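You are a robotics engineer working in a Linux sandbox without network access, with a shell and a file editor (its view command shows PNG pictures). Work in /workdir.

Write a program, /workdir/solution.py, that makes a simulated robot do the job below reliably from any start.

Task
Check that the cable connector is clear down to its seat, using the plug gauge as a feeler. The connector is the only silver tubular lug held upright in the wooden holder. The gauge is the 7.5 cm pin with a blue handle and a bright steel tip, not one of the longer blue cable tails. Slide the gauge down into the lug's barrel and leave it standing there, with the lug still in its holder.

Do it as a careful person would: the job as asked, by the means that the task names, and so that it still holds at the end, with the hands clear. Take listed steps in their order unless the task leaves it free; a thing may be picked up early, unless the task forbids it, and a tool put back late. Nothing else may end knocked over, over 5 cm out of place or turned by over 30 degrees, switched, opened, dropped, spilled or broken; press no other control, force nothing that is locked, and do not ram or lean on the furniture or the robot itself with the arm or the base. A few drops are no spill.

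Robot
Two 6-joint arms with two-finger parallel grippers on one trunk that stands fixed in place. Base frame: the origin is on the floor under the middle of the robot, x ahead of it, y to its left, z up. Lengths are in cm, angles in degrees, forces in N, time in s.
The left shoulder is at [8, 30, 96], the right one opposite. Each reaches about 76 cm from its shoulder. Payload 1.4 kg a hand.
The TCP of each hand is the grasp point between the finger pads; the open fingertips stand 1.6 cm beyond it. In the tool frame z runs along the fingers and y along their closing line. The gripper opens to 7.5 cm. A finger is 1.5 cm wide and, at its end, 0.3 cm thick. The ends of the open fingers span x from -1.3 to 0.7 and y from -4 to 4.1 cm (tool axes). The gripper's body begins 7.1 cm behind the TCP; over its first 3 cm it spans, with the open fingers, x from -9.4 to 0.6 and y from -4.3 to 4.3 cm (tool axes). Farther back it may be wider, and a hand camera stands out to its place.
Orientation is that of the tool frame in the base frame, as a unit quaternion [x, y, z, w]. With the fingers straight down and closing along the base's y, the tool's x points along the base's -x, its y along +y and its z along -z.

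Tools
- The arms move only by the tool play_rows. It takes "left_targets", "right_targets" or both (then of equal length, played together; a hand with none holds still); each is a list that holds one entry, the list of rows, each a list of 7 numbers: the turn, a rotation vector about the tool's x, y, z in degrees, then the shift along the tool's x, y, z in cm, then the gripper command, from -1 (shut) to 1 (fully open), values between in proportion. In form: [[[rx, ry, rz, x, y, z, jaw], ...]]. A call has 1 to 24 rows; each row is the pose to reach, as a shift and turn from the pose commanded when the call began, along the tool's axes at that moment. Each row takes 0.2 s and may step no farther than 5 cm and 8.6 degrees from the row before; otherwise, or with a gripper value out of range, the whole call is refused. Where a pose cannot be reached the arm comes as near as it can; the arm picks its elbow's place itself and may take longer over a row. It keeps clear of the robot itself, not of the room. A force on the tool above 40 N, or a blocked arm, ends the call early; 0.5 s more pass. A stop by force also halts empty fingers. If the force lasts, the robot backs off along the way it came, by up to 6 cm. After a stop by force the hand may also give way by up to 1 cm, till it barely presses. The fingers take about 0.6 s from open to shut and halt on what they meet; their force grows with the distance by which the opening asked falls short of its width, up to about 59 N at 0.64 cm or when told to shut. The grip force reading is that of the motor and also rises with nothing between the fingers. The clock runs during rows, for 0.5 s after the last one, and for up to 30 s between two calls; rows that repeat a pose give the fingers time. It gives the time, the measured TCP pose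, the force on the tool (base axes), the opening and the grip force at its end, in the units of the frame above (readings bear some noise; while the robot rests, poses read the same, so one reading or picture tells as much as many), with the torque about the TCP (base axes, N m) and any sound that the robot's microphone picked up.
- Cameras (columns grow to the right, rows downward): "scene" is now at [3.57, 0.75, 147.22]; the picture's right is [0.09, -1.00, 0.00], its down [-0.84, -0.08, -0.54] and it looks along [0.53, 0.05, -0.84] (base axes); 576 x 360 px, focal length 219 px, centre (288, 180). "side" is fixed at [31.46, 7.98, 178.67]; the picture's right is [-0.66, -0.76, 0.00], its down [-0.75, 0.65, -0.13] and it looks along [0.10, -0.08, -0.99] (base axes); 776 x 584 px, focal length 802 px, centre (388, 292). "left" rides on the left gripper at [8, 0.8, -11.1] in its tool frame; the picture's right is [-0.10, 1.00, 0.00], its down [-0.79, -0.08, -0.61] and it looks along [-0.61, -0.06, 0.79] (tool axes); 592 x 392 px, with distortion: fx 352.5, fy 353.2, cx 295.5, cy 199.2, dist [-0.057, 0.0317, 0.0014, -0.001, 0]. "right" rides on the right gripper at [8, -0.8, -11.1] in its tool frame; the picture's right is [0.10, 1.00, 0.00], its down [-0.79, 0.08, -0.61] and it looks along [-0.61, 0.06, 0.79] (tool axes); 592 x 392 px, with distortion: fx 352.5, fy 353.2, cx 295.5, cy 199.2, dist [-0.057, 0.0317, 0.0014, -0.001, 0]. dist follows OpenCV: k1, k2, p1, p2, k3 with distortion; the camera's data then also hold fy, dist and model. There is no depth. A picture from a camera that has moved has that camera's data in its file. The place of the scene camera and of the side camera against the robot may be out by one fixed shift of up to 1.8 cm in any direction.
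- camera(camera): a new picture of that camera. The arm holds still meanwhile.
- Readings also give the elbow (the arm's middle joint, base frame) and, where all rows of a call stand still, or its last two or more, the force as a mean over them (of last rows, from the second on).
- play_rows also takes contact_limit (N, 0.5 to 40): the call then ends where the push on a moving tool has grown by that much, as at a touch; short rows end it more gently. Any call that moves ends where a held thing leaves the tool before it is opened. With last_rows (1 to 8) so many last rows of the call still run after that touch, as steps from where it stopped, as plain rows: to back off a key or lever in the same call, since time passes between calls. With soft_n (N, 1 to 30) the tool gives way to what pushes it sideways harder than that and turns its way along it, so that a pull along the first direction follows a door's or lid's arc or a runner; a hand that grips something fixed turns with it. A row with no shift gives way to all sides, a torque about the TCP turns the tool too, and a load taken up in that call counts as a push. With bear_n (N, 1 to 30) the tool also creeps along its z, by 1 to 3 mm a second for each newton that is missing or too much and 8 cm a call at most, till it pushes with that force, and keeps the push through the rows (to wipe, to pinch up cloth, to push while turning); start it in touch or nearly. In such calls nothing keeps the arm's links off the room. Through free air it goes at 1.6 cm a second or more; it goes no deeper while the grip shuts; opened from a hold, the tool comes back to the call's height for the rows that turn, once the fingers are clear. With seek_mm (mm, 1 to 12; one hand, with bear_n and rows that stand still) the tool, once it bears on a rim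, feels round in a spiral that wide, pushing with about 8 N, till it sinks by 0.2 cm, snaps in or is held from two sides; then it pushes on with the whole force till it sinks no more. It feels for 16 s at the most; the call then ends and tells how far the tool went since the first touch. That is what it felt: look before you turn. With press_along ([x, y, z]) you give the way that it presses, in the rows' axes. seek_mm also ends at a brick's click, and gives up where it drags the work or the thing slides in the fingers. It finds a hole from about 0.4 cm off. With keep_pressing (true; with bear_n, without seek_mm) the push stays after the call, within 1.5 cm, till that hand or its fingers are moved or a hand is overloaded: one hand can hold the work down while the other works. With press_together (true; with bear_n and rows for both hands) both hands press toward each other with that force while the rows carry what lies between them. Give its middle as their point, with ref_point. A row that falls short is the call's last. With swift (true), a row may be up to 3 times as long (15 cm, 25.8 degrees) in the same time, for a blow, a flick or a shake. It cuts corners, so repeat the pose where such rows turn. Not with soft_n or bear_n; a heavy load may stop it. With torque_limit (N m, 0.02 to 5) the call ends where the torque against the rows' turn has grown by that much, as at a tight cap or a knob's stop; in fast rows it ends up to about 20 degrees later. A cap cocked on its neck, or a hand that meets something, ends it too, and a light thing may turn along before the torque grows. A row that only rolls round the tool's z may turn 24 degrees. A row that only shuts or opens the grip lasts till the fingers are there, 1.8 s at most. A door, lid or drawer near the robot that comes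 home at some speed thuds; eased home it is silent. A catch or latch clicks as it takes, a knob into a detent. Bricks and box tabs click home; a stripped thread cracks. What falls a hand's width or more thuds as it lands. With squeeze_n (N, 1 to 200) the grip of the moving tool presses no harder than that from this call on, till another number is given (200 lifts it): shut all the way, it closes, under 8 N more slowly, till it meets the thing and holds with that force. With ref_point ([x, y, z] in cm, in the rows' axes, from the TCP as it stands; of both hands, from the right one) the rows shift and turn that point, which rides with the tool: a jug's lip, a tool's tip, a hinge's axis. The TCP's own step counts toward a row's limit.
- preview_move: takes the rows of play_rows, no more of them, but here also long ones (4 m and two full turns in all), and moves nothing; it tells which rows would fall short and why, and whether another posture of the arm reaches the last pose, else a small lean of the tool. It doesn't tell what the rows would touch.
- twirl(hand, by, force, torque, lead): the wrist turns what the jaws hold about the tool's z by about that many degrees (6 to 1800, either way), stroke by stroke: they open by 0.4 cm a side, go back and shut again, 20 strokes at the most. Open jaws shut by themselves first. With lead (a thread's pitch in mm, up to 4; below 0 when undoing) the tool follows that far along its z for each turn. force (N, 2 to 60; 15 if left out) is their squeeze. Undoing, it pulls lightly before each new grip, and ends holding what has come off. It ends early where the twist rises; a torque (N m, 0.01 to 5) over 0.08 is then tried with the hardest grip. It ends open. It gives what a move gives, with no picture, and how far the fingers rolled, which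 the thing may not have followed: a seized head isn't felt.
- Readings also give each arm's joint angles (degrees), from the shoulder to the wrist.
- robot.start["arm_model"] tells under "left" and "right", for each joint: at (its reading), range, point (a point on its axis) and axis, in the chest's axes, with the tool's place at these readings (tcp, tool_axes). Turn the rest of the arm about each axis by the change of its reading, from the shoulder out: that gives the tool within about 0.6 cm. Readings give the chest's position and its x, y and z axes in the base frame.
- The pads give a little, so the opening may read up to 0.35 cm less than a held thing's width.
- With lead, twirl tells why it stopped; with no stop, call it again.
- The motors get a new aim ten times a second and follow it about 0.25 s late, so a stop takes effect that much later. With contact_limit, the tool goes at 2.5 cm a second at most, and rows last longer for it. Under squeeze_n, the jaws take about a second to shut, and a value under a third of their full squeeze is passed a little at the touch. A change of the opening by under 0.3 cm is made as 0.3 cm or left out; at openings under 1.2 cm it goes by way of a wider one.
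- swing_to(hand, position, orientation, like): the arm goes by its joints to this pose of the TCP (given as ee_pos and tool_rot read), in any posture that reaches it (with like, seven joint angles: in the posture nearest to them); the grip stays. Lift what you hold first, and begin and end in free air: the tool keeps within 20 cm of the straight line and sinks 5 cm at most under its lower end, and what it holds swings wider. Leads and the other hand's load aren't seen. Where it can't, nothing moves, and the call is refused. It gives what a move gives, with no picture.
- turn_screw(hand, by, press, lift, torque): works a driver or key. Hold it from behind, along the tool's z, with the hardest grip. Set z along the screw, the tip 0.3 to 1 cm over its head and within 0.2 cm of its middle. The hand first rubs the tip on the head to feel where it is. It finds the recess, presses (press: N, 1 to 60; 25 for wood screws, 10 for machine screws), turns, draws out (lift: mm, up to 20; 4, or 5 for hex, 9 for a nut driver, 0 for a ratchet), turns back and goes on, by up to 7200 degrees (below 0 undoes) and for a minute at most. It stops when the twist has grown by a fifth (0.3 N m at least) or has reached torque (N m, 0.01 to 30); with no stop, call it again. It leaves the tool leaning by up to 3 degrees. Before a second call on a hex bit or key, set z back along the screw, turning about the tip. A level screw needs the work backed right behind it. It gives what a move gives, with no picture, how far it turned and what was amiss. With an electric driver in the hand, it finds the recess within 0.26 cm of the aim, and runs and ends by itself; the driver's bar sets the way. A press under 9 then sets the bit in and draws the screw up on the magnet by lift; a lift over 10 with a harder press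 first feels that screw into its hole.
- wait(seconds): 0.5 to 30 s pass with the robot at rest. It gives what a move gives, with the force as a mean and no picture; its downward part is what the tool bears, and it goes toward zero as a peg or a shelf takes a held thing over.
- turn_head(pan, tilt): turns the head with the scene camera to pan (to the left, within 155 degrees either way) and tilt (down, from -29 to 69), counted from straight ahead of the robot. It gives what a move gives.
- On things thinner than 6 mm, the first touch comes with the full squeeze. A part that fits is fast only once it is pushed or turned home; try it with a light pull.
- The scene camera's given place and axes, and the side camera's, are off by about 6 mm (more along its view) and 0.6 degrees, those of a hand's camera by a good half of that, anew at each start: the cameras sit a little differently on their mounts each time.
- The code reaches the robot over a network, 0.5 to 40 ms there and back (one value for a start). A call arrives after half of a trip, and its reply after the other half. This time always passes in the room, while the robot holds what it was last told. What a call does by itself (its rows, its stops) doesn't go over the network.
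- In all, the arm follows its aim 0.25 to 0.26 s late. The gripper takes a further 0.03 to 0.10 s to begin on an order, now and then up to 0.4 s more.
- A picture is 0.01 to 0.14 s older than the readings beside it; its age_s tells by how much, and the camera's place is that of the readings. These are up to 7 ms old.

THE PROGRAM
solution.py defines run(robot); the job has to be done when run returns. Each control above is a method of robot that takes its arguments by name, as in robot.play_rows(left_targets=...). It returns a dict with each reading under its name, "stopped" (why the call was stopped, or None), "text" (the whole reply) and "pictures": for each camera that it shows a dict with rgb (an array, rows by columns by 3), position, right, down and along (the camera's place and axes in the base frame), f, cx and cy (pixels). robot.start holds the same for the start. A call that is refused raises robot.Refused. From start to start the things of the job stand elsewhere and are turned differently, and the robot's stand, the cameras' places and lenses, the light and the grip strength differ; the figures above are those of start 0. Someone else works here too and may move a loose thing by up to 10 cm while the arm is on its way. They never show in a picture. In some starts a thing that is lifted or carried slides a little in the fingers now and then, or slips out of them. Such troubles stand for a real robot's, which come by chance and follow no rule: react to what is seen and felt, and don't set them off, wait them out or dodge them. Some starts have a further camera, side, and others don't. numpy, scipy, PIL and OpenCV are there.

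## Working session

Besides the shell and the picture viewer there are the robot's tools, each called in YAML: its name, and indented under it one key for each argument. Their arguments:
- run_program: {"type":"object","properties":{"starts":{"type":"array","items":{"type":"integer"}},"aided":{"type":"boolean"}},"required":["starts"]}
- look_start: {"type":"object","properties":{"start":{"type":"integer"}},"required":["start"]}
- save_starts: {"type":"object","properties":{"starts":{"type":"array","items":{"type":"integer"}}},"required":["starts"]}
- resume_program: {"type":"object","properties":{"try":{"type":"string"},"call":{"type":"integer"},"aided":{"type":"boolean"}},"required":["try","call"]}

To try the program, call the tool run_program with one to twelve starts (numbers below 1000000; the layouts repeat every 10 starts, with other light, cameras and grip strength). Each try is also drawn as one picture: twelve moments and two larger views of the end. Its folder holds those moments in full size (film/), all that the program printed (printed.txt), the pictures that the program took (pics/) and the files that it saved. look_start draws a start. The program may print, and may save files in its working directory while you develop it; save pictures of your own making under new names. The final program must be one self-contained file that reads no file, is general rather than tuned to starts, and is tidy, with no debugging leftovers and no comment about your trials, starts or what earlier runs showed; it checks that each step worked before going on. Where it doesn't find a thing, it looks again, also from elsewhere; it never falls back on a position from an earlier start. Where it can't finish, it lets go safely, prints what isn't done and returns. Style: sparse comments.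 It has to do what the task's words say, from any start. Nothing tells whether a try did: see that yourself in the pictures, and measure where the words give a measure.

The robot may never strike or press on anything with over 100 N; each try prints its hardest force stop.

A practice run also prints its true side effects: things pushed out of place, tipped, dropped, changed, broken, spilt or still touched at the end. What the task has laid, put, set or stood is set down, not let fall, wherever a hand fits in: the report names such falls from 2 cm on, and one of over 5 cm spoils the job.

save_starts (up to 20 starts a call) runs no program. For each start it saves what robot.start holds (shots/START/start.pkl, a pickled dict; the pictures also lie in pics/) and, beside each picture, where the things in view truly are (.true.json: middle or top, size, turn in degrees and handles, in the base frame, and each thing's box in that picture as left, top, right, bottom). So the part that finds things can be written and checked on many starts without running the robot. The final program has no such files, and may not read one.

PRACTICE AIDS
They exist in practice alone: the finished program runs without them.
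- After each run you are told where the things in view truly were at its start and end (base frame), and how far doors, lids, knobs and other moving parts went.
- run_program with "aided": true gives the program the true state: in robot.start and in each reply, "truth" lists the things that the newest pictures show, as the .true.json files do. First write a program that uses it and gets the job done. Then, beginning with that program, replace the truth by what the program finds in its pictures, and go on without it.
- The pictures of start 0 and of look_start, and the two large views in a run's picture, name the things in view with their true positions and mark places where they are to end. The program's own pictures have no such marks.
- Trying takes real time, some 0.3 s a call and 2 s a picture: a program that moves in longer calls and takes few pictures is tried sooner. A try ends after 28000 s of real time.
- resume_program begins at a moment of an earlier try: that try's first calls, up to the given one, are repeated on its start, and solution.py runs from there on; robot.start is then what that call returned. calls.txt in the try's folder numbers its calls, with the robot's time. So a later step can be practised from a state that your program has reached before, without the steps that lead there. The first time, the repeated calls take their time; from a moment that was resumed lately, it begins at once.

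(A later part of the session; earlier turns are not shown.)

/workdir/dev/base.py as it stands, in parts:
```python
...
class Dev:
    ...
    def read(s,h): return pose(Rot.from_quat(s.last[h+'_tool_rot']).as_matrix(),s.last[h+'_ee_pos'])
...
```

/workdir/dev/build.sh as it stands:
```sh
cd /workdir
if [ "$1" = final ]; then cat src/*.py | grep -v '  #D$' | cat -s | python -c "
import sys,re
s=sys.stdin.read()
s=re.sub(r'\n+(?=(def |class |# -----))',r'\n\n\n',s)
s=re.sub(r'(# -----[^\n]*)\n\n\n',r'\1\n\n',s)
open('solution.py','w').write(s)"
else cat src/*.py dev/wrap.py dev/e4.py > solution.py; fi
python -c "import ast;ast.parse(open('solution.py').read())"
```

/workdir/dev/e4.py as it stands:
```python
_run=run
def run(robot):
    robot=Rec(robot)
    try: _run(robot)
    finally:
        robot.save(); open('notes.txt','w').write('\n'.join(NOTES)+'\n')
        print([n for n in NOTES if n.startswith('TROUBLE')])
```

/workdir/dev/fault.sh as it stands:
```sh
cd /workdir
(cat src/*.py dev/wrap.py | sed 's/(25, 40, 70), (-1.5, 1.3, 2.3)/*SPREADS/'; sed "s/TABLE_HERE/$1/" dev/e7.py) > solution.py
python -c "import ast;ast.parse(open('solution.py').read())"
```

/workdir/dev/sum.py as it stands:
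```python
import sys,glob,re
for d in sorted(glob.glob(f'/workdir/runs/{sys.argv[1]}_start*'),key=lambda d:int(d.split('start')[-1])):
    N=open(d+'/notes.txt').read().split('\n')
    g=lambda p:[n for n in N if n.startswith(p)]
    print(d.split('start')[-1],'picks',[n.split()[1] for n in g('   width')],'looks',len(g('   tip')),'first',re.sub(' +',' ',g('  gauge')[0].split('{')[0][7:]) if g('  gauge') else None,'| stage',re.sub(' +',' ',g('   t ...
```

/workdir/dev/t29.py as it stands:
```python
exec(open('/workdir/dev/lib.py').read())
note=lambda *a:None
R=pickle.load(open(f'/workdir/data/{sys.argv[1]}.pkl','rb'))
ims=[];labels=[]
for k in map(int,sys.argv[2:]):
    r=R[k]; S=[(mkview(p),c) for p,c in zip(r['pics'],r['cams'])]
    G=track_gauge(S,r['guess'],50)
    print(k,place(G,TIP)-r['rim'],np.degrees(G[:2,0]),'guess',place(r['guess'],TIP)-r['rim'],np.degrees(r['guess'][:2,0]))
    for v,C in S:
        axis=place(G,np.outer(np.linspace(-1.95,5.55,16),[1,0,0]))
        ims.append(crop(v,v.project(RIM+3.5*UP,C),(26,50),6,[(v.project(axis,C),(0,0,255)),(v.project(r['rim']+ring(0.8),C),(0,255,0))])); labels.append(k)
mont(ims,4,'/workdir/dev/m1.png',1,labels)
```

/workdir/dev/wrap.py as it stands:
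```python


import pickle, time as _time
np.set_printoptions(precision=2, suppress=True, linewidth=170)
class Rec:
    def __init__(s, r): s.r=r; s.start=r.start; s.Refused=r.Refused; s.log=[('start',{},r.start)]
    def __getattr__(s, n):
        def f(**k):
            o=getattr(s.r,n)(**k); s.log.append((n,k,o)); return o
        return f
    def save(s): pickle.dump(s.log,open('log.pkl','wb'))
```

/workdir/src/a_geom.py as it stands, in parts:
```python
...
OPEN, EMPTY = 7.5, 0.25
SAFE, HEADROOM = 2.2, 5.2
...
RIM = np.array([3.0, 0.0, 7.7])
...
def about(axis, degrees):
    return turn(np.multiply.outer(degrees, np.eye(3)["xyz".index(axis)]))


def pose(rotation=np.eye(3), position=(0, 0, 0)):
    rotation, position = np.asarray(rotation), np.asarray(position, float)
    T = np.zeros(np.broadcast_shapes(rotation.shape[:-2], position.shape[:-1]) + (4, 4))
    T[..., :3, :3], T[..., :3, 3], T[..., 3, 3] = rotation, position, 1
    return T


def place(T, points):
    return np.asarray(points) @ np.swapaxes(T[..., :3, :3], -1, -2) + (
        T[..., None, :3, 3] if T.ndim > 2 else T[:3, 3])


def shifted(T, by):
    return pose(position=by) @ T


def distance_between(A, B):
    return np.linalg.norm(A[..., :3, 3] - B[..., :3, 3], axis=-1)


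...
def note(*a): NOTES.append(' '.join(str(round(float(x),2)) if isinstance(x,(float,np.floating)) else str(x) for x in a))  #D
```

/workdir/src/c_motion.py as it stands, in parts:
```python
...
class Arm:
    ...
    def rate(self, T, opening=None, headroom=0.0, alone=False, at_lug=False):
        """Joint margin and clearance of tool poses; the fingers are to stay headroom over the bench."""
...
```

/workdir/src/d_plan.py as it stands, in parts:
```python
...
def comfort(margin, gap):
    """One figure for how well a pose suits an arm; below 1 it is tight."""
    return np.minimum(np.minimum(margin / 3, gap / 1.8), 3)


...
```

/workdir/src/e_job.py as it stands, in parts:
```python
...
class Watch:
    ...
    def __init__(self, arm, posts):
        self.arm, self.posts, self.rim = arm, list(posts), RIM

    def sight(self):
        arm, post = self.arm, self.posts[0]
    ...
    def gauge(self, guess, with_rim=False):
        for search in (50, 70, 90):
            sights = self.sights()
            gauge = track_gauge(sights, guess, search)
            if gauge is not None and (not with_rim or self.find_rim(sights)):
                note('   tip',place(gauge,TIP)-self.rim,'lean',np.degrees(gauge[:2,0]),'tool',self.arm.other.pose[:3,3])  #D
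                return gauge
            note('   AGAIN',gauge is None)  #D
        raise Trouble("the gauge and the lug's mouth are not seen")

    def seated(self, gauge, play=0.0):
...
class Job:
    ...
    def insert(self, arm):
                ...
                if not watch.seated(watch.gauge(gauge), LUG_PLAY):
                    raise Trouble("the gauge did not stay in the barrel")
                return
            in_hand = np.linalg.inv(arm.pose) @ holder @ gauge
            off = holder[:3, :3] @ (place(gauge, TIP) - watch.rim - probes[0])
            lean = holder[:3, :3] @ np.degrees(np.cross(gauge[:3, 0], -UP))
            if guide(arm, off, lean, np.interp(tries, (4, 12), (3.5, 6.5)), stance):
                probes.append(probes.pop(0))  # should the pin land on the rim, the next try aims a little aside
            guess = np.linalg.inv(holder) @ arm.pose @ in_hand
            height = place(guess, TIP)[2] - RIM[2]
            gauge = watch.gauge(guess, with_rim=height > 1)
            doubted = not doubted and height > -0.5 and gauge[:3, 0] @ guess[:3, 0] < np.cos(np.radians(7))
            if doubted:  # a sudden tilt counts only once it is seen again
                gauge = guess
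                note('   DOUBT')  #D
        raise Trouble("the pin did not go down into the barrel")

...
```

```bash
cd /workdir; python dev/sum.py 018; grep -e ' tip' -e DOUBT -e insertion -e TROUBLE -e AGAIN runs/018_start66/notes.txt | cut -c1-110 | head -50; python dev/harvest.py runs/018_start66 runs/018_start56
```

```text
56 picks ['1.02', '1.05'] looks 7 first  [44.34 3.29 84.58] 102.7  | stage  [-3.16 3.65 0.34] lean [-1.99 -1.21]  [] 0
65 picks ['1.02'] looks 5 first  [44.97 -3.37 84.58] -96.8  | stage  [-4.83 -0.92 1.79] lean [ 1.47 -3.36]  [] 0
66 picks ['0.94', '0.92'] looks 83 first  [44.39 3.7 84.59] 102.67  | stage  [4.92 0.29 0.53] lean [ 4. -6.58]  ['the pin did not go down into the barrel'] 0
67 picks ['1.04', '1.04'] looks 5 first  [46.95 15.91 84.59] -24.89  | stage  [3.99 0.16 1.77] lean [-1.52 -1.9 ]  [] 0
69 picks ['0.9', '1.03'] looks 6 first  [65.72 3.93 84.58] -179.25  | stage  [5.59 0.97 1.49] lean [1.84 2.66]  [] 0
   insertion left 4.21 -50.0 1.83 [20. 50.] [26. 20.] [46. 46.] [2.05 1.74] [3.28 4.25]
   insertion right 5.09 30.0 1.83 [-70. -40.] [26. 26.] [46. 46.] [3. 3.] [8.83 5.11]
   insertion left 3.19 -70.0 1.4 [10. 40.] [26. 20.] [46. 46.] [2.57 2.95] [3.71 3.54]
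   tip [4.92 0.29 0.53] lean [ 4.   -6.58] tool [44.93 -9.5  99.3 ]
   tip [2.01 0.24 1.13] lean [ 0.75 -0.53] tool [ 45.63 -12.15  99.93]
   tip [1.96 0.35 1.2 ] lean [ 0.77 -0.43] tool [ 45.63 -12.16  99.93]
   tip [ 0.01 -0.21  1.15] lean [-0.5  -0.81] tool [ 45.96 -14.11 100.  ]
   tip [-0.01 -0.44  0.04] lean [ 0.5  -5.76] tool [ 45.78 -14.19  98.84]
   tip [0.28 0.25 0.07] lean [ 3.11 -0.82] tool [ 45.64 -14.08  99.08]
   tip [0.34 0.   1.14] lean [ 1.74 -4.04] tool [ 45.62 -14.04 100.16]
   tip [-0.02  0.26  0.88] lean [ 2.72 -1.99] tool [ 45.8  -14.21  99.8 ]
   tip [-0.04  0.11  0.71] lean [1.85 0.18] tool [ 46.12 -14.13  99.7 ]
   tip [ 0.04 -0.4  -0.17] lean [1.28 0.82] tool [ 46.38 -14.22  98.93]
   tip [ 0.09 -0.06  0.62] lean [1.85 1.86] tool [ 46.37 -14.15  99.79]
   tip [-0.14  0.37  1.32] lean [-2.82  5.95] tool [ 46.31 -13.93 100.35]
   tip [ 0.19 -0.07  1.77] lean [-2.87  6.21] tool [ 46.54 -13.59 100.74]
   tip [0.09 0.35 0.78] lean [-4.75  7.94] tool [ 46.16 -13.61  99.68]
   tip [ 0.36 -0.37  0.6 ] lean [0.44 0.06] tool [ 46.1  -13.77  99.59]
   tip [ 1.09 -1.09  0.66] lean [ 8.87 -9.32] tool [ 45.78 -14.03  99.67]
   DOUBT
   tip [ 1.27 -1.5   0.03] lean [  9.08 -11.22] tool [ 45.76 -13.99  98.94]
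   tip [ 0.17 -0.45  1.11] lean [-3.7   2.86] tool [ 46.47 -13.57 100.1 ]
   DOUBT
   tip [-0.07 -0.08  1.2 ] lean [ 6.76 -8.74] tool [ 45.22 -14.77 100.13]
   tip [-1.21  1.34  1.17] lean [-6.93  9.04] tool [ 45.52 -14.51  99.92]
   DOUBT
   tip [-0.95  1.08  1.05] lean [-7.77 10.54] tool [ 45.71 -14.36  99.83]
   tip [ 0.11 -0.23  0.88] lean [0.45 1.15] tool [ 45.96 -14.15  99.98]
   tip [-0.13  0.02  1.31] lean [ 0.19 -2.68] tool [ 45.45 -14.45 100.37]
   tip [-0.85  0.34 -0.1 ] lean [-6.37  2.21] tool [ 45.35 -14.56  98.89]
   DOUBT
   tip [-0.09  0.03 -0.21] lean [-1.11 -2.19] tool [ 45.21 -14.54  99.09]
   tip [-0.13  0.13  1.44] lean [ 2.99 -5.16] tool [ 45.32 -14.56 100.45]
   tip [-0.06  0.07  1.49] lean [ 1.69 -1.87] tool [ 45.83 -14.2  100.3 ]
   tip [ 0.   -0.1   0.84] lean [ 1.   -0.25] tool [ 46.19 -14.01  99.75]
   tip [ 0.05 -0.74 -0.3 ] lean [-2.94  3.33] tool [ 46.5  -14.09  98.92]
   tip [ 0.04 -0.43  1.04] lean [0.32 3.79] tool [ 46.6  -14.12 100.19]
   tip [0.26 0.26 1.21] lean [-1.15  4.8 ] tool [ 45.81 -14.02 100.31]
   tip [-0.11 -0.23 -0.22] lean [-5.26  3.32] tool [ 45.82 -14.21  98.92]
   tip [0.39 0.12 0.19] lean [-0.49  3.59] tool [ 45.73 -14.09  99.54]
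   tip [-0.24  0.87  1.68] lean [-2.96  7.09] tool [ 45.74 -14.15 100.74]
   tip [-0.16 -0.69  2.38] lean [ 1.2  -0.36] tool [ 46.62 -14.37 101.21]
   tip [-0.1  -0.47  1.21] lean [ 1.63 -4.22] tool [ 46.09 -14.44 100.1 ]
   tip [ 0.14 -0.59  1.1 ] lean [  7.56 -11.54] tool [ 45.74 -14.58  99.74]
   DOUBT
   tip [-0.81  0.05 -0.07] lean [-4.72  1.12] tool [ 45.85 -14.62  98.89]
   tip [-0.07 -0.05  0.07] lean [ 0.64 -2.09] tool [ 45.74 -14.46  99.23]
   tip [-0.16  0.02  1.37] lean [ 2.29 -2.07] tool [ 45.69 -14.54 100.45]
   tip [0.48 0.1  0.89] lean [-0.31 -0.85] tool [ 45.63 -13.8  100.07]
   tip [ 0.11 -0.1  -0.1 ] lean [-3.   -3.01] tool [ 45.67 -13.78  98.91]
runs/018_start66 83
runs/018_start56 7
```

```bash
cd /workdir; python dev/t29.py 018_start66 3 4 8 9; sed -n '/tip \[ 0.01 -0.21/,/tip \[0.34/p' runs/018_start66/notes.txt | grep -e sink -e settle -e tip -e rim| cut -c1-120
```

```text
3 [ 0.01 -0.21  1.15] [-0.5  -0.81] guess [0.02 0.02 1.26] [ 0.77 -0.43]
4 [-0.01 -0.44  0.04] [ 0.5  -5.76] guess [-0.17 -0.15  0.03] [-1.36 -1.75]
8 [-0.04  0.11  0.71] [1.85 0.18] guess [ 0.07 -0.    0.76] [ 2.87 -1.7 ]
9 [ 0.04 -0.4  -0.17] [1.28 0.82] guess [-0.17 -0.18 -0.06] [ 1.46 -0.17]
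   tip [ 0.01 -0.21  1.15] lean [-0.5  -0.81] tool [ 45.96 -14.11 100.  ]
      sink [ 0.15 -0.04  1.09] [-0.09 -0.22 -0.55] [-0.7, 1.2, 1.9]
      sink [ 0.07 -0.07  0.91] [-0.1  -0.17 -0.7 ] [0.7, 0.1, 1.2]
      sink [-0.01  0.01  0.43] [-0.08 -0.2  -0.55] [1.2, 0.5, 1.6]
      sink [ 0.02 -0.03  0.16] [-0.1  -0.16 -0.61] [0.9, 0.2, 1.7]
      sink [ 0.06 -0.06  0.02] [-0.12 -0.14 -0.8 ] [-0.3, 0.2, 2.2]
      sink [ 0.09 -0.14  0.02] [-0.16 -0.06 -1.12] [-0.3, 1.8, 2.6]
      sink [ 0.1  -0.16 -0.02] [-0.19  0.02 -1.4 ] [0.7, -0.5, 1.5]
   tip [-0.01 -0.44  0.04] lean [ 0.5  -5.76] tool [ 45.78 -14.19  98.84]
      settle [-0.07  0.06 -1.49] [-0.48 -0.58  0.06]
      settle [-0.31  0.3  -1.4 ] [-1.78 -1.83 -0.05]
   tip [0.28 0.25 0.07] lean [ 3.11 -0.82] tool [ 45.64 -14.08  99.08]
      settle [-0.05  0.06 -0.49] [-0.15 -0.31  0.07]
   rim [2.54 2.41 8.67] [0.64 0.42]
   tip [0.34 0.   1.14] lean [ 1.74 -4.04] tool [ 45.62 -14.04 100.16]
```

View /workdir/dev/m1.png

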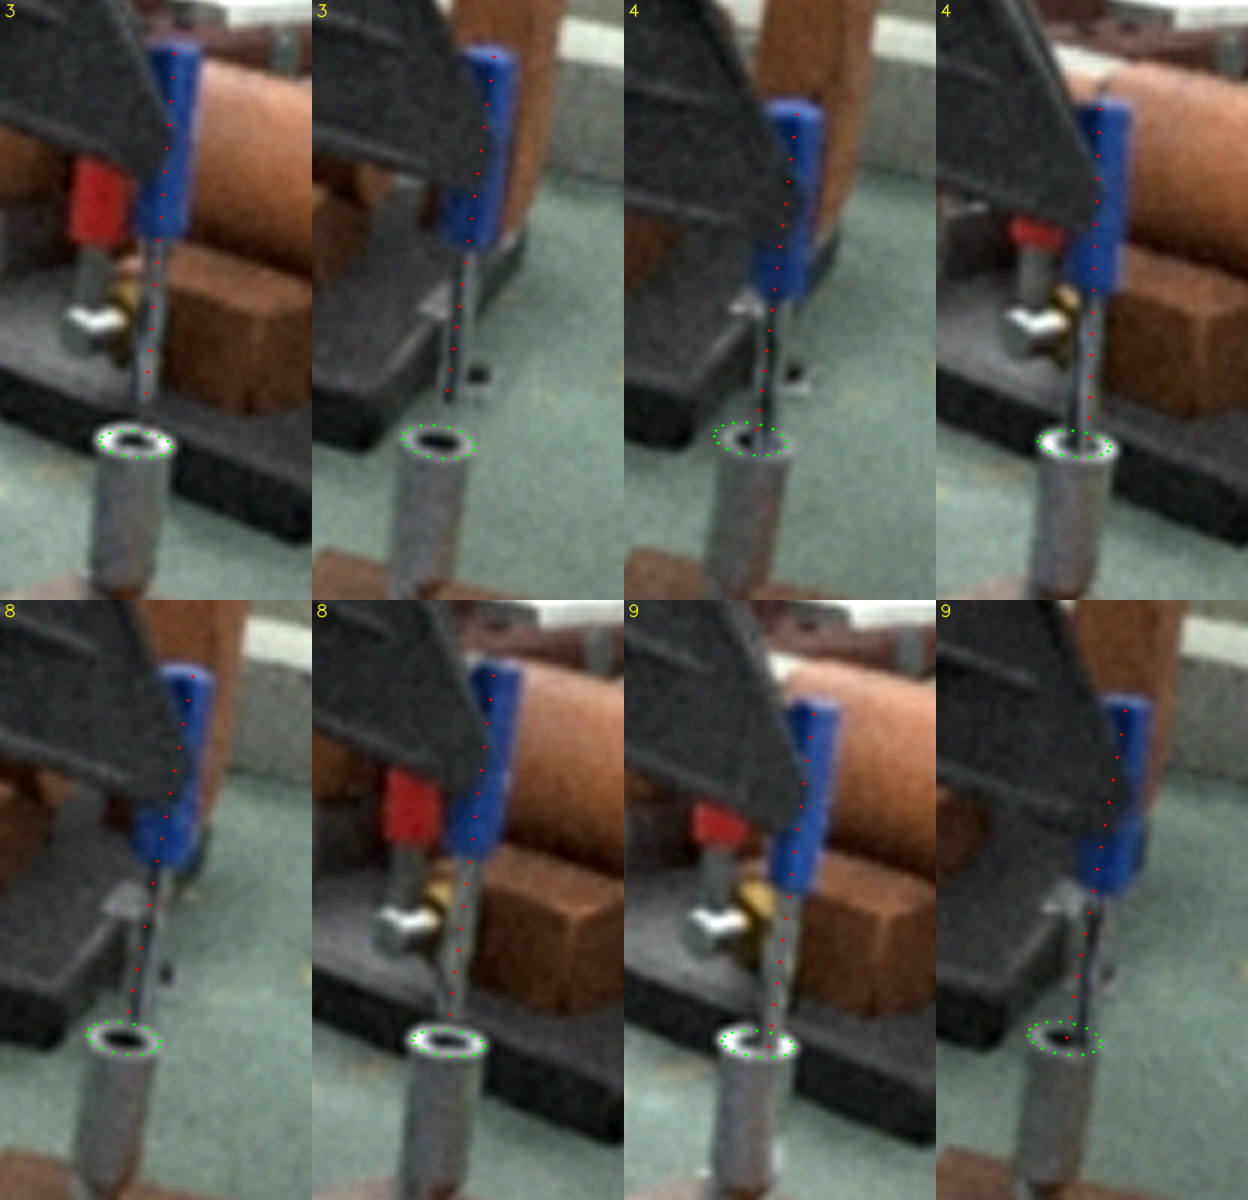

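```bash
cd /workdir; python - <<'E'
p='src/e_job.py'; s=open(p).read()
s=s.replace("""        self.arm, self.posts, self.rim = arm, list(posts), RIM

""","""        self.arm, self.planned, self.posts, self.rim = arm, posts, list(posts), RIM

    def step_aside(self):
        \"\"\"Turns both posts a little about the lug, so that something else lies behind the pin.\"\"\"
        arm, rim = self.arm, place(self.arm.room.holder, RIM)
        for angle in arm.rng.uniform(-14, 14, 4):
            posts = pose(about("z", angle), rim) @ shifted(self.planned, -rim)
            if comfort(*arm.rate(posts, OPEN, HEADROOM)).min() > 1.3:
                self.posts = sorted(posts, key=lambda post: distance_between(post, arm.aim))
                return

""")
s=s.replace("""            note('   AGAIN',gauge is None)  #D
""","""            note('   AGAIN',gauge is None)  #D
            self.step_aside()
""")
s=s.replace("""            guess = np.linalg.inv(holder) @ arm.pose @ in_hand
""","""            if tries > 5 and tries % 3 == 0:
                watch.step_aside()
            guess = np.linalg.inv(holder) @ arm.pose @ in_hand
""")
open(p,'w').write(s)
E
sh dev/fault.sh "[['farther'],['farther'],['farther'],['farther'],['farther'],['farther'],['farther'],['farther'],['farther'],['farther']]"
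```

```text
(no output)
```

run_program:
  starts: [66,76,86,96]
  aided: true

```text
start 66: the program ran to its end; ended at 115 s after 79 calls; force stops 0; side effects: none; picture: runs/019_start66/film.png
truly, at the start (base frame, cm): plug gauge middle [43.5, 5.8, 84.5], turned 101.0 degrees; first lug barrel top [47.0, -14.8, 88.7], turned 180.0 degrees; stripped tail middle [45.0, -34.8, 84.6], turned -90.0 degrees; stripped tail middle [50.0, -34.8, 84.6], turned -90.0 degrees; lug holder middle [47.0, -17.8, 85.5], turned -180.0 degrees; wire brush middle [50.0, 45.0, 86.0], turned -90.0 degrees; large aluminium cable lug middle [47.0, -14.8, 88.2], turned 180.0 degrees; sponge middle [72.0, -35.0, 85.6]; lug crimper release valve middle [59.4, -1.5, 91.4], turned to 90.0 degrees (shut 0.0, open 90.0); lug crimper pump lever middle [62.2, -8.5, 105.4], turned to -0.0 degrees (shut 0.0, open 32.0); lug top drawer middle [56.9, 55.0, 66.3], slid to 0.0 (shut 0.0, open 36.0); gland top drawer middle [56.9, 5.0, 66.3], slid to 0.0 (shut 0.0, open 36.0); lug crimper die middle [68.0, 4.8, 92.1], slid to 0.0 (shut 0.0, open 4.0); cap cupboard left door middle [40.9, -37.6, 44.2], turned to 0.0 degrees (shut 0.0, open 105.0)
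truly, at the end (base frame, cm): plug gauge middle [47.1, -15.7, 92.3], turned 79.0 degrees; first lug barrel top [47.1, -15.1, 88.7], turned 180.0 degrees; stripped tail middle [45.0, -34.8, 84.6], turned -90.0 degrees; wire brush middle [50.0, 45.0, 86.0], turned -90.0 degrees; stripped tail middle [50.0, -34.8, 84.6], turned -90.0 degrees; lug holder middle [47.0, -17.8, 85.5], turned 180.0 degrees; large aluminium cable lug middle [47.1, -15.1, 88.2], turned 180.0 degrees; sleeved joint middle [44.0, -65.0, 85.1], turned -90.0 degrees; sleeved joint middle [50.0, -65.0, 85.1], turned -90.0 degrees
truly, parts that move: lug crimper release valve turns from 0 (shut) to 90 (open) degrees: 90 at the start, 90 to 90 on the way, 90 at the end; lug crimper pump lever turns from 0 (shut) to 32 (open) degrees: -0 at the start, -0 to -0 on the way, -0 at the end; lug top drawer slides from 0 (shut) to 360 (open) mm: 0 at the start, 0 to 0 on the way, 0 at the end; gland top drawer slides from 0 (shut) to 360 (open) mm: 0 at the start, 0 to 0 on the way, 0 at the end; lug crimper die slides from 0 (shut) to 40 (open) mm: 0 at the start, 0 to 0 on the way, 0 at the end; cap cupboard left door turns from 0 (shut) to 105 (open) degrees: 0 at the start, 0 to 0 on the way, 0 at the end; lug crimper pointer turns from 0 (shut) to 240 (open) degrees: 0 at the start, 0 to 0 on the way, 0 at the end; gland second drawer slides from 0 (shut) to 360 (open) mm: 0 at the start, 0 to 0 on the way, 0 at the end
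['farther']
The gauge stands in the lug's barrel, down at the seat.
[]

start 76: the program ran to its end; ended at 343 s after 286 calls; force stops 0; side effects: none; picture: runs/019_start76/film.png
truly, at the start (base frame, cm): plug gauge middle [43.5, 5.8, 84.5], turned 101.0 degrees; first lug barrel top [47.0, -14.8, 88.7], turned 180.0 degrees; stripped tail middle [45.0, -34.8, 84.6], turned -90.0 degrees; stripped tail middle [50.0, -34.8, 84.6], turned -90.0 degrees; lug holder middle [47.0, -17.8, 85.5], turned -180.0 degrees; wire brush middle [50.0, 45.0, 86.0], turned -90.0 degrees; large aluminium cable lug middle [47.0, -14.8, 88.2], turned 180.0 degrees; lug crimper pointer middle [63.0, 21.5, 91.5], turned to 0.0 degrees (shut 0.0, open 240.0); sponge middle [72.0, -35.0, 85.6]; lug crimper release valve middle [59.4, -1.5, 91.4], turned to 90.0 degrees (shut 0.0, open 90.0); lug crimper pump lever middle [62.2, -8.5, 105.4], turned to -0.0 degrees (shut 0.0, open 32.0); sleeved joint middle [50.0, -65.0, 85.1], turned -90.0 degrees; lug top drawer middle [56.9, 55.0, 66.3], slid to 0.0 (shut 0.0, open 36.0); gland top drawer middle [56.9, 5.0, 66.3], slid to 0.0 (shut 0.0, open 36.0); lug crimper die middle [68.0, 4.8, 92.1], slid to 0.0 (shut 0.0, open 4.0); cap cupboard left door middle [40.9, -37.6, 44.2], turned to 0.0 degrees (shut 0.0, open 105.0)
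truly, at the end (base frame, cm): plug gauge middle [47.4, -16.3, 92.2], turned 117.0 degrees; first lug barrel top [47.3, -15.4, 88.6], turned -180.0 degrees; stripped tail middle [45.0, -34.8, 84.6], turned -90.0 degrees; wire brush middle [50.0, 45.0, 86.0], turned -90.0 degrees; stripped tail middle [50.0, -34.8, 84.6], turned -90.0 degrees; lug holder middle [47.1, -18.0, 85.5], turned -180.0 degrees; large aluminium cable lug middle [47.3, -15.4, 88.2], turned -180.0 degrees; sleeved joint middle [44.0, -65.0, 85.1], turned -90.0 degrees; sleeved joint middle [50.0, -65.0, 85.1], turned -90.0 degrees; lug crimper pointer middle [63.0, 21.5, 91.5], turned to 0.0 degrees (shut 0.0, open 240.0)
truly, parts that move: lug crimper pointer turns from 0 (shut) to 240 (open) degrees: 0 at the start, 0 to 0 on the way, 0 at the end; lug crimper release valve turns from 0 (shut) to 90 (open) degrees: 90 at the start, 90 to 90 on the way, 90 at the end; lug crimper pump lever turns from 0 (shut) to 32 (open) degrees: -0 at the start, -0 to -0 on the way, -0 at the end; lug top drawer slides from 0 (shut) to 360 (open) mm: 0 at the start, 0 to 0 on the way, 0 at the end; gland top drawer slides from 0 (shut) to 360 (open) mm: 0 at the start, 0 to 0 on the way, 0 at the end; lug crimper die slides from 0 (shut) to 40 (open) mm: 0 at the start, 0 to 0 on the way, 0 at the end; cap cupboard left door turns from 0 (shut) to 105 (open) degrees: 0 at the start, 0 to 0 on the way, 0 at the end; gland second drawer slides from 0 (shut) to 360 (open) mm: 0 at the start, 0 to 0 on the way, 0 at the end
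['farther']
The gauge stands in the lug's barrel, down at the seat.
[]

start 86: the program ran to its end; ended at 342 s after 291 calls; force stops 0; side effects: none; picture: runs/019_start86/film.png
truly, at the start (base frame, cm): plug gauge middle [43.5, 5.8, 84.5], turned 101.0 degrees; first lug barrel top [47.0, -14.8, 88.7], turned 180.0 degrees; stripped tail middle [45.0, -34.8, 84.6], turned -90.0 degrees; stripped tail middle [50.0, -34.8, 84.6], turned -90.0 degrees; lug holder middle [47.0, -17.8, 85.5], turned -180.0 degrees; wire brush middle [50.0, 45.0, 86.0], turned -90.0 degrees; large aluminium cable lug middle [47.0, -14.8, 88.2], turned 180.0 degrees; lug crimper pointer middle [63.0, 21.5, 91.5], turned to 0.0 degrees (shut 0.0, open 240.0); sponge middle [72.0, -35.0, 85.6]; lug crimper release valve middle [59.4, -1.5, 91.4], turned to 90.0 degrees (shut 0.0, open 90.0); lug crimper pump lever middle [62.2, -8.5, 105.4], turned to -0.0 degrees (shut 0.0, open 32.0); sleeved joint middle [44.0, -65.0, 85.1], turned -90.0 degrees; sleeved joint middle [50.0, -65.0, 85.1], turned -90.0 degrees; gland top drawer middle [56.9, 5.0, 66.3], slid to 0.0 (shut 0.0, open 36.0); lug top drawer middle [56.9, 55.0, 66.3], slid to 0.0 (shut 0.0, open 36.0); lug crimper die middle [68.0, 4.8, 92.1], slid to 0.0 (shut 0.0, open 4.0)
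truly, at the end (base frame, cm): plug gauge middle [47.0, -16.0, 92.2], turned 86.0 degrees; first lug barrel top [47.1, -15.2, 88.6], turned 180.0 degrees; stripped tail middle [45.0, -34.8, 84.6], turned -90.0 degrees; wire brush middle [50.0, 45.0, 86.0], turned -90.0 degrees; stripped tail middle [50.0, -34.8, 84.6], turned -90.0 degrees; lug holder middle [47.0, -17.8, 85.5], turned 180.0 degrees; large aluminium cable lug middle [47.1, -15.2, 88.2], turned 180.0 degrees; sleeved joint middle [44.0, -65.0, 85.1], turned -90.0 degrees; sleeved joint middle [50.0, -65.0, 85.1], turned -90.0 degrees; lug crimper pointer middle [63.0, 21.5, 91.5], turned to 0.0 degrees (shut 0.0, open 240.0)
truly, parts that move: lug crimper pointer turns from 0 (shut) to 240 (open) degrees: 0 at the start, 0 to 0 on the way, 0 at the end; lug crimper release valve turns from 0 (shut) to 90 (open) degrees: 90 at the start, 90 to 90 on the way, 90 at the end; lug crimper pump lever turns from 0 (shut) to 32 (open) degrees: -0 at the start, -0 to -0 on the way, -0 at the end; gland top drawer slides from 0 (shut) to 360 (open) mm: 0 at the start, 0 to 0 on the way, 0 at the end; lug top drawer slides from 0 (shut) to 360 (open) mm: 0 at the start, 0 to 0 on the way, 0 at the end; lug crimper die slides from 0 (shut) to 40 (open) mm: 0 at the start, 0 to 0 on the way, 0 at the end; gland second drawer slides from 0 (shut) to 360 (open) mm: 0 at the start, 0 to 0 on the way, 0 at the end
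['farther']
The gauge stands in the lug's barrel, down at the seat.
[]

start 96: the program ran to its end; ended at 135 s after 97 calls; force stops 0; side effects: none; picture: runs/019_start96/film.png
truly, at the start (base frame, cm): plug gauge middle [43.5, 5.8, 84.5], turned 101.0 degrees; first lug barrel top [47.0, -14.8, 88.7], turned 180.0 degrees; stripped tail middle [45.0, -34.8, 84.6], turned -90.0 degrees; stripped tail middle [50.0, -34.8, 84.6], turned -90.0 degrees; lug holder middle [47.0, -17.8, 85.5], turned -180.0 degrees; wire brush middle [50.0, 45.0, 86.0], turned -90.0 degrees; large aluminium cable lug middle [47.0, -14.8, 88.2], turned 180.0 degrees; lug crimper pointer middle [63.0, 21.5, 91.5], turned to 0.0 degrees (shut 0.0, open 240.0); sponge middle [72.0, -35.0, 85.6]; lug crimper release valve middle [59.4, -1.5, 91.4], turned to 90.0 degrees (shut 0.0, open 90.0); lug crimper pump lever middle [62.2, -8.5, 105.4], turned to -0.0 degrees (shut 0.0, open 32.0); sleeved joint middle [50.0, -65.0, 85.1], turned -90.0 degrees; lug top drawer middle [56.9, 55.0, 66.3], slid to 0.0 (shut 0.0, open 36.0); gland top drawer middle [56.9, 5.0, 66.3], slid to 0.0 (shut 0.0, open 36.0); lug crimper die middle [68.0, 4.8, 92.1], slid to 0.0 (shut 0.0, open 4.0); cap cupboard left door middle [40.9, -37.6, 44.2], turned to 0.0 degrees (shut 0.0, open 105.0)
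truly, at the end (base frame, cm): plug gauge middle [47.0, -13.5, 92.2], turned -73.0 degrees; first lug barrel top [47.1, -14.4, 88.6], turned 180.0 degrees; stripped tail middle [45.0, -34.8, 84.6], turned -90.0 degrees; wire brush middle [50.0, 45.0, 86.0], turned -90.0 degrees; stripped tail middle [50.0, -34.8, 84.6], turned -90.0 degrees; lug holder middle [47.0, -17.8, 85.5], turned 180.0 degrees; large aluminium cable lug middle [47.1, -14.4, 88.2], turned 180.0 degrees; sleeved joint middle [44.0, -65.0, 85.1], turned -90.0 degrees; sleeved joint middle [50.0, -65.0, 85.1], turned -90.0 degrees; lug crimper pointer middle [63.0, 21.5, 91.5], turned to 0.0 degrees (shut 0.0, open 240.0)
truly, parts that move: lug crimper pointer turns from 0 (shut) to 240 (open) degrees: 0 at the start, 0 to 0 on the way, 0 at the end; lug crimper release valve turns from 0 (shut) to 90 (open) degrees: 90 at the start, 90 to 90 on the way, 90 at the end; lug crimper pump lever turns from 0 (shut) to 32 (open) degrees: -0 at the start, -0 to -0 on the way, -0 at the end; lug top drawer slides from 0 (shut) to 360 (open) mm: 0 at the start, 0 to 0 on the way, 0 at the end; gland top drawer slides from 0 (shut) to 360 (open) mm: 0 at the start, 0 to 0 on the way, 0 at the end; lug crimper die slides from 0 (shut) to 40 (open) mm: 0 at the start, 0 to 0 on the way, 0 at the end; cap cupboard left door turns from 0 (shut) to 105 (open) degrees: 0 at the start, 0 to 0 on the way, 0 at the end; gland second drawer slides from 0 (shut) to 360 (open) mm: 0 at the start, 0 to 0 on the way, 0 at the end
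['farther']
The gauge stands in the lug's barrel, down at the seat.
[]
```

```bash
cd /workdir; python dev/sum.py 019; for s in 76 86; do echo; grep -e ' tip' -e DOUBT -e 'insertion' -e TROUBLE -e AGAIN -e sink runs/019_start$s/notes.txt | sed -n '/insertion.*\[46/,$p' | awk '/sink/{n++;next}{if(n)print "        (sink x"n")";n=0;print}' | cut -c1-72 | tail -48; done
```

```text
66 picks ['0.96'] looks 5 first  [44.38 3.7 84.59] 102.42  | stage  [4.49 1.7 0.4 ] lean [-0.86 0.1 ]  [] 0
76 picks ['0.94'] looks 35 first  [44.44 3.29 84.58] 102.88  | stage  [ 4.13 1.88 -0.22] lean [1.61 1.63]  [] 0
86 picks ['0.93'] looks 32 first  [44.08 4. 84.58] 102.82  | stage  [4.53 1.85 0.84] lean [ 3.47 -0.42]  [] 0
96 picks ['0.94'] looks 8 first  [44.56 3.17 84.59] 102.89  | stage  [ 4.28 1.94 -0.97] lean [3.47 2.32]  [] 0

   tip [1.95 0.55 1.49] lean [ 2.17 -1.24] tool [ 44.78 -12.55 100.53]
   tip [ 0.89 -1.18  1.63] lean [ 10.56 -13.15] tool [ 45.35 -14.4  100.
   DOUBT
   tip [ 0.59 -0.91  1.45] lean [  7.94 -11.83] tool [ 45.36 -14.39 100.
   tip [-0.32  0.5   0.88] lean [-1.21  1.16] tool [ 45.56 -14.25 100.06
   tip [-0.22  0.27  1.15] lean [-4.73  6.91] tool [ 46.14 -13.85 100.24
   tip [ 0.19 -0.21  0.98] lean [-1.48  3.89] tool [ 45.93 -14.08 100.2 
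   tip [-0.61  0.78  0.77] lean [-7.5  10.02] tool [ 45.45 -14.36  99.87
   DOUBT
        (sink x8)
   tip [-1.23  0.42  0.14] lean [-10.48   4.64] tool [ 45.48 -14.5   99.
   tip [-0.51  0.92  0.19] lean [-5.45 10.19] tool [ 45.36 -14.39  99.29
   tip [-0.13 -0.02  1.26] lean [ 0.11 -0.83] tool [ 45.38 -14.43 100.54
   DOUBT
   tip [ 0.66 -1.27  1.73] lean [ 6.98 -9.54] tool [ 45.62 -14.31 100.81
   tip [-0.23 -0.03  1.44] lean [ 2.84 -8.31] tool [ 44.91 -14.59 100.63
   tip [ 0.54 -0.37  1.66] lean [  7.19 -11.41] tool [ 45.36 -14.19 100.
   DOUBT
        (sink x10)
   tip [-0.1  -0.27 -0.11] lean [-3.04 -1.99] tool [ 45.54 -14.14  99.18
   tip [0.16 0.37 0.51] lean [ 1.17 -0.68] tool [ 45.5  -14.    99.71]
   tip [-0.62  0.89  1.06] lean [-9.49 13.07] tool [ 45.93 -13.85 100.13
   DOUBT
        (sink x11)
   tip [-0.39  0.05  0.12] lean [-5.21  3.96] tool [ 45.94 -13.93  99.06
   tip [0.03 0.39 0.06] lean [-3.91  6.71] tool [ 45.78 -13.75  99.25]
   tip [-0.23  0.74  1.48] lean [-8.23 11.53] tool [ 45.85 -13.79 100.58
   tip [ 0.65 -1.75  1.24] lean [  1.8  -11.36] tool [ 45.62 -14.27 100.
   DOUBT
   tip [-0.99 -0.02  1.28] lean [-8.5   0.18] tool [ 45.34 -14.5  100.3 
   tip [0.79 0.02 0.99] lean [5.55 1.64] tool [ 45.25 -14.32 100.27]
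   DOUBT
        (sink x9)
   tip [ 0.5  -0.23  0.31] lean [ 7.35 -6.28] tool [ 45.28 -14.46  99.22
   tip [0.27 0.05 0.06] lean [3.81 4.78] tool [ 45.66 -14.57  99.32]
   tip [-0.07  0.29  0.56] lean [2.7  4.21] tool [ 45.67 -14.58  99.74]
   tip [-0.05  0.69  1.38] lean [-3.03  4.74] tool [ 46.19 -14.27 100.39
   tip [ 0.19 -0.48  1.47] lean [-4.03  6.69] tool [ 46.96 -14.1  100.58
   tip [ 1.25 -1.67  1.04] lean [ 7.38 -8.15] tool [ 46.4  -14.42 100.13
   DOUBT
   tip [ 1.37 -2.16  1.01] lean [  7.88 -12.78] tool [ 46.58 -14.25 100.
   tip [ 0.77 -1.33  0.8 ] lean [-1.97  1.94] tool [ 47.17 -13.93 100.14
   DOUBT
   tip [0.37 0.39 1.04] lean [4.29 2.56] tool [ 45.78 -14.79 100.33]
   tip [-0.07 -0.13  1.3 ] lean [4.19 1.02] tool [ 46.33 -15.08 100.55]
        (sink x18)
   tip [ 0.19 -0.77 -3.01] lean [ 2.9 -3.8] tool [ 46.57 -15.    96.11]
   tip [ 0.26 -0.18 -2.98] lean [14.79 -0.86] tool [ 42.78 -11.08  96.14

   insertion left 3.19 -60.0 1.4 [10. 40.] [26. 20.] [46. 46.] [2.4  2.8
   tip [4.53 1.85 0.84] lean [ 3.47 -0.42] tool [43.57 -9.91 99.17]
   tip [1.93 0.34 0.93] lean [ 1.12 -1.98] tool [ 44.74 -12.39  99.54]
   tip [-0.03 -0.14  1.26] lean [ 1.93 -3.7 ] tool [ 45.04 -14.37  99.72
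   tip [-0.02 -0.19  1.22] lean [ 2.18 -4.5 ] tool [ 45.31 -14.24  99.73
   tip [0.24 0.03 0.95] lean [2.13 0.46] tool [ 45.47 -14.08  99.58]
   tip [-0.05  0.04  1.05] lean [1.54 0.93] tool [ 45.5  -14.29  99.61]
        (sink x7)
   tip [ 0.2  -0.94 -0.23] lean [ 4.18 -5.69] tool [ 45.65 -14.39  98.52
   tip [ 0.06 -1.18  0.32] lean [ 2.2  -7.81] tool [ 45.64 -14.29  99.19
   tip [-0.23  1.6   1.36] lean [-3.05 12.18] tool [ 45.1  -14.13 100.07
   DOUBT
   tip [-0.2   1.46  1.75] lean [-3.05 13.45] tool [ 45.4  -14.03 100.37
   tip [-0.04 -0.15  1.92] lean [-2.08  2.96] tool [ 45.84 -14.01 100.4 
   tip [ 0.19 -0.42  1.27] lean [-0.42 -2.55] tool [ 45.54 -13.94  99.74
   tip [ 0.13 -0.19  0.93] lean [ 1.24 -4.91] tool [ 45.05 -14.16  99.43
   tip [0.03 0.1  0.68] lean [ 2.04 -4.7 ] tool [ 44.83 -14.29  99.28]
        (sink x6)
   tip [-0.58  0.27 -0.15] lean [-4.24  0.19] tool [ 45.   -14.43  98.49
   DOUBT
   tip [0.09 0.07 0.05] lean [ 2.59 -3.31] tool [ 44.94 -14.37  98.89]
   tip [-0.99  1.33  1.64] lean [-5.52  6.87] tool [ 44.97 -14.41 100.17
   DOUBT
        (sink x13)
   tip [-0.11  0.07 -0.1 ] lean [-0.98 -2.98] tool [ 44.96 -14.19  98.48
   tip [0.17 0.56 0.09] lean [1.56 0.25] tool [ 44.94 -14.1   98.89]
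   tip [-0.65  1.28  1.55] lean [-4.88  6.22] tool [ 44.91 -14.23 100.11
   DOUBT
   tip [-0.46 -0.17  1.5 ] lean [-0.99 -2.65] tool [ 45.52 -14.38 100.05
   tip [-0.29  0.89  0.57] lean [-2.19  5.48] tool [ 45.26 -14.14  99.19
   DOUBT
        (sink x6)
   tip [ 0.05 -0.08 -0.08] lean [ 2.85 -2.14] tool [ 45.46 -14.34  98.54
   tip [-0.41  0.84  0.29] lean [-2.34  6.93] tool [ 45.36 -14.33  99.11
   DOUBT
   tip [-1.18  0.74  1.56] lean [-5.62  7.94] tool [ 45.81 -14.51 100.04
   tip [ 1.07 -2.03  0.9 ] lean [ 4.14 -9.44] tool [ 46.41 -13.57  99.56
   DOUBT
        (sink x21)
   tip [ 0.6  -1.72 -3.26] lean [ 2.57 -9.84] tool [ 46.3  -13.71  95.  
   tip [ 0.33 -0.67  1.23] lean [-3.01  3.42] tool [ 47.02 -13.65  99.8 
   DOUBT
   tip [-0.08  1.    1.63] lean [-1.68  4.68] tool [ 44.78 -14.75 100.24
   tip [-1.12  1.34  1.43] lean [-10.69  12.76] tool [ 45.55 -14.55  99.
   DOUBT
        (sink x18)
   tip [-0.21 -0.3  -3.02] lean [-3.5  -1.54] tool [ 45.66 -14.49  95.37
   tip [ 0.1  -0.38 -3.07] lean [10.61 -3.62] tool [ 41.81 -10.57  95.33
```

```bash
cd /workdir; cp -r src src_v10; sh dev/build.sh final; awk 'length>120{print FILENAME": "FNR": "length}' solution.py; python - <<'E'
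import ast,re,collections
src=open('solution.py').read(); t=ast.parse(src)
names=collections.Counter(n.id for n in ast.walk(t) if isinstance(n,ast.Name) and isinstance(n.ctx,ast.Load))
attrs=collections.Counter(n.attr for n in ast.walk(t) if isinstance(n,ast.Attribute) and isinstance(n.ctx,ast.Load))
for n in ast.walk(t):
    if isinstance(n,(ast.FunctionDef,ast.ClassDef)) and not names[n.name] and not attrs[n.name] and not n.name.startswith('__'): print('unused def',n.name)
    if isinstance(n,ast.Attribute) and isinstance(n.ctx,ast.Store) and not attrs[n.attr]: print('unused attr',n.attr)
for n in t.body:
    if isinstance(n,ast.Assign):
        for x in ast.walk(n):
            if isinstance(x,ast.Name) and isinstance(x.ctx,ast.Store) and not names[x.id]: print('unused global',x.id)
for f in ast.walk(t):
    if isinstance(f,ast.FunctionDef):
        st={x.id for x in ast.walk(f) if isinstance(x,ast.Name) and isinstance(x.ctx,ast.Store)}|{a.arg for a in f.args.args}
        ld={x.id for x in ast.walk(f) if isinstance(x,ast.Name) and isinstance(x.ctx,ast.Load)}
        if st-ld-{'_','self'}: print(f.name,st-ld-{'_','self'})
print('note' in names, re.findall(r'open\(|pickle|truth',src))
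E
grep -n '#' solution.py; sed -n 1,35p solution.py; sed -n 222,240p solution.py
```

```text
unused def run
spot_holder {'yaw'}
False []
16:# The holder's frame lies on the bench under its middle, x toward the lug.
33:# ---------------------------------------------------------------- geometry
102:# ---------------------------------------------------------------- arm model
174:# ---------------------------------------------------------------- pictures
294:        tails = ndimage.binary_dilation(self.blue & on_bench & ~freed, iterations=8)  # their bare ends hardly show
554:# ---------------------------------------------------------------- motion
602:        self.grasp = None  # the tool in the frame of the gauge, while it is held
603:        self.failed = []  # tool poses at the bench that did not get the gauge
787:# ---------------------------------------------------------------- planning
831:# For the insertion the tip points to the camera's side and a little ahead: a nearly level hand then holds it upright.
868:        giving += np.clip(1 - giving.max(), 0, 0.4)  # a slanting grasp is close to the bench anywhere
915:# ---------------------------------------------------------------- the job
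1165:                # The two arms' readings differ a little, so each keeps to its own sight of the gauge.
1199:                probes.append(probes.pop(0))  # should the pin land on the rim, the next try aims a little aside
1206:            if doubted:  # a sudden tilt counts only once it is seen again
from functools import cache

import cv2
import numpy as np
from scipy import ndimage
from scipy.sparse.csgraph import dijkstra
from scipy.spatial.transform import Rotation

HANDS = ("left", "right")
UP = np.array([0.0, 0.0, 1.0])
OPEN, EMPTY = 7.5, 0.25
SAFE, HEADROOM = 2.2, 5.2
CAMERA, CAMERA_SLANT = np.array([8.0, 0.0, -11.1]), 37.7
BENCH_GUESS = 84.0

# The holder's frame lies on the bench under its middle, x toward the lug.
HOLDER = np.array([12.0, 5.0, 3.0])
CORNERS = HOLDER * [(x, y, z) for x in (-0.5, 0.5) for y in (-0.5, 0.5) for z in (0, 1)]
FOOT_HEIGHT, FOOT_INSET = 0.8, 0.1
RIM = np.array([3.0, 0.0, 7.7])
BARREL_RADIUS, BORE_DEPTH, LUG_PLAY = 0.8, 3.0, 0.9
HANDLE_LENGTH, HANDLE_RADIUS, PIN_LENGTH, PIN_RADIUS = 3.9, 0.57, 3.6, 0.29
TIP = np.array([HANDLE_LENGTH / 2 + PIN_LENGTH, 0, 0])
GRIP_ON_GAUGE, GRIP_ON_TOOL = np.array([0.3, 0, 0]), np.array([0, 0, 1.1])
PICK_OPENING, RELEASE_OPENING = 3.0, 4.0
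ATTEMPTS = 7
HOVER, LIFT = 3.0, 4.0 * UP
STAGING = (2.0, 5.0)
WATCH_RANGES = (26, 29, 32, 36, 41, 46)
WOOD, BRIGHT, BLUE = np.eye(3)


# ---------------------------------------------------------------- geometry

def unit(v):
    flat = np.asarray(pixels, np.float32).reshape(-1, 2)[:, ::-1].T
    layers = [ndimage.map_coordinates(layer, flat, order=1, mode="nearest")
              for layer in np.moveaxis(np.atleast_3d(image), -1, 0)]
    return np.stack(layers, -1).reshape(np.shape(pixels)[:-1] + image.shape[2:])


def blobs(mask, least):
    labels, _ = ndimage.label(mask, np.ones((3, 3)))
    found = [np.column_stack(index[::-1]) for index in ndimage.value_indices(labels, ignore_value=0).values()]
    return sorted((b for b in found if len(b) >= least), key=len, reverse=True)


def footprint(points):
    """Middle, bearing, length and width of the rectangle with the same moments."""
    spread, axes = np.linalg.eigh(np.cov(points[:, :2].T))
    return points.mean(0), bearing(axes[:, 1]), *np.sqrt(12 * np.abs(spread[::-1]))


def within_reach(point):
```

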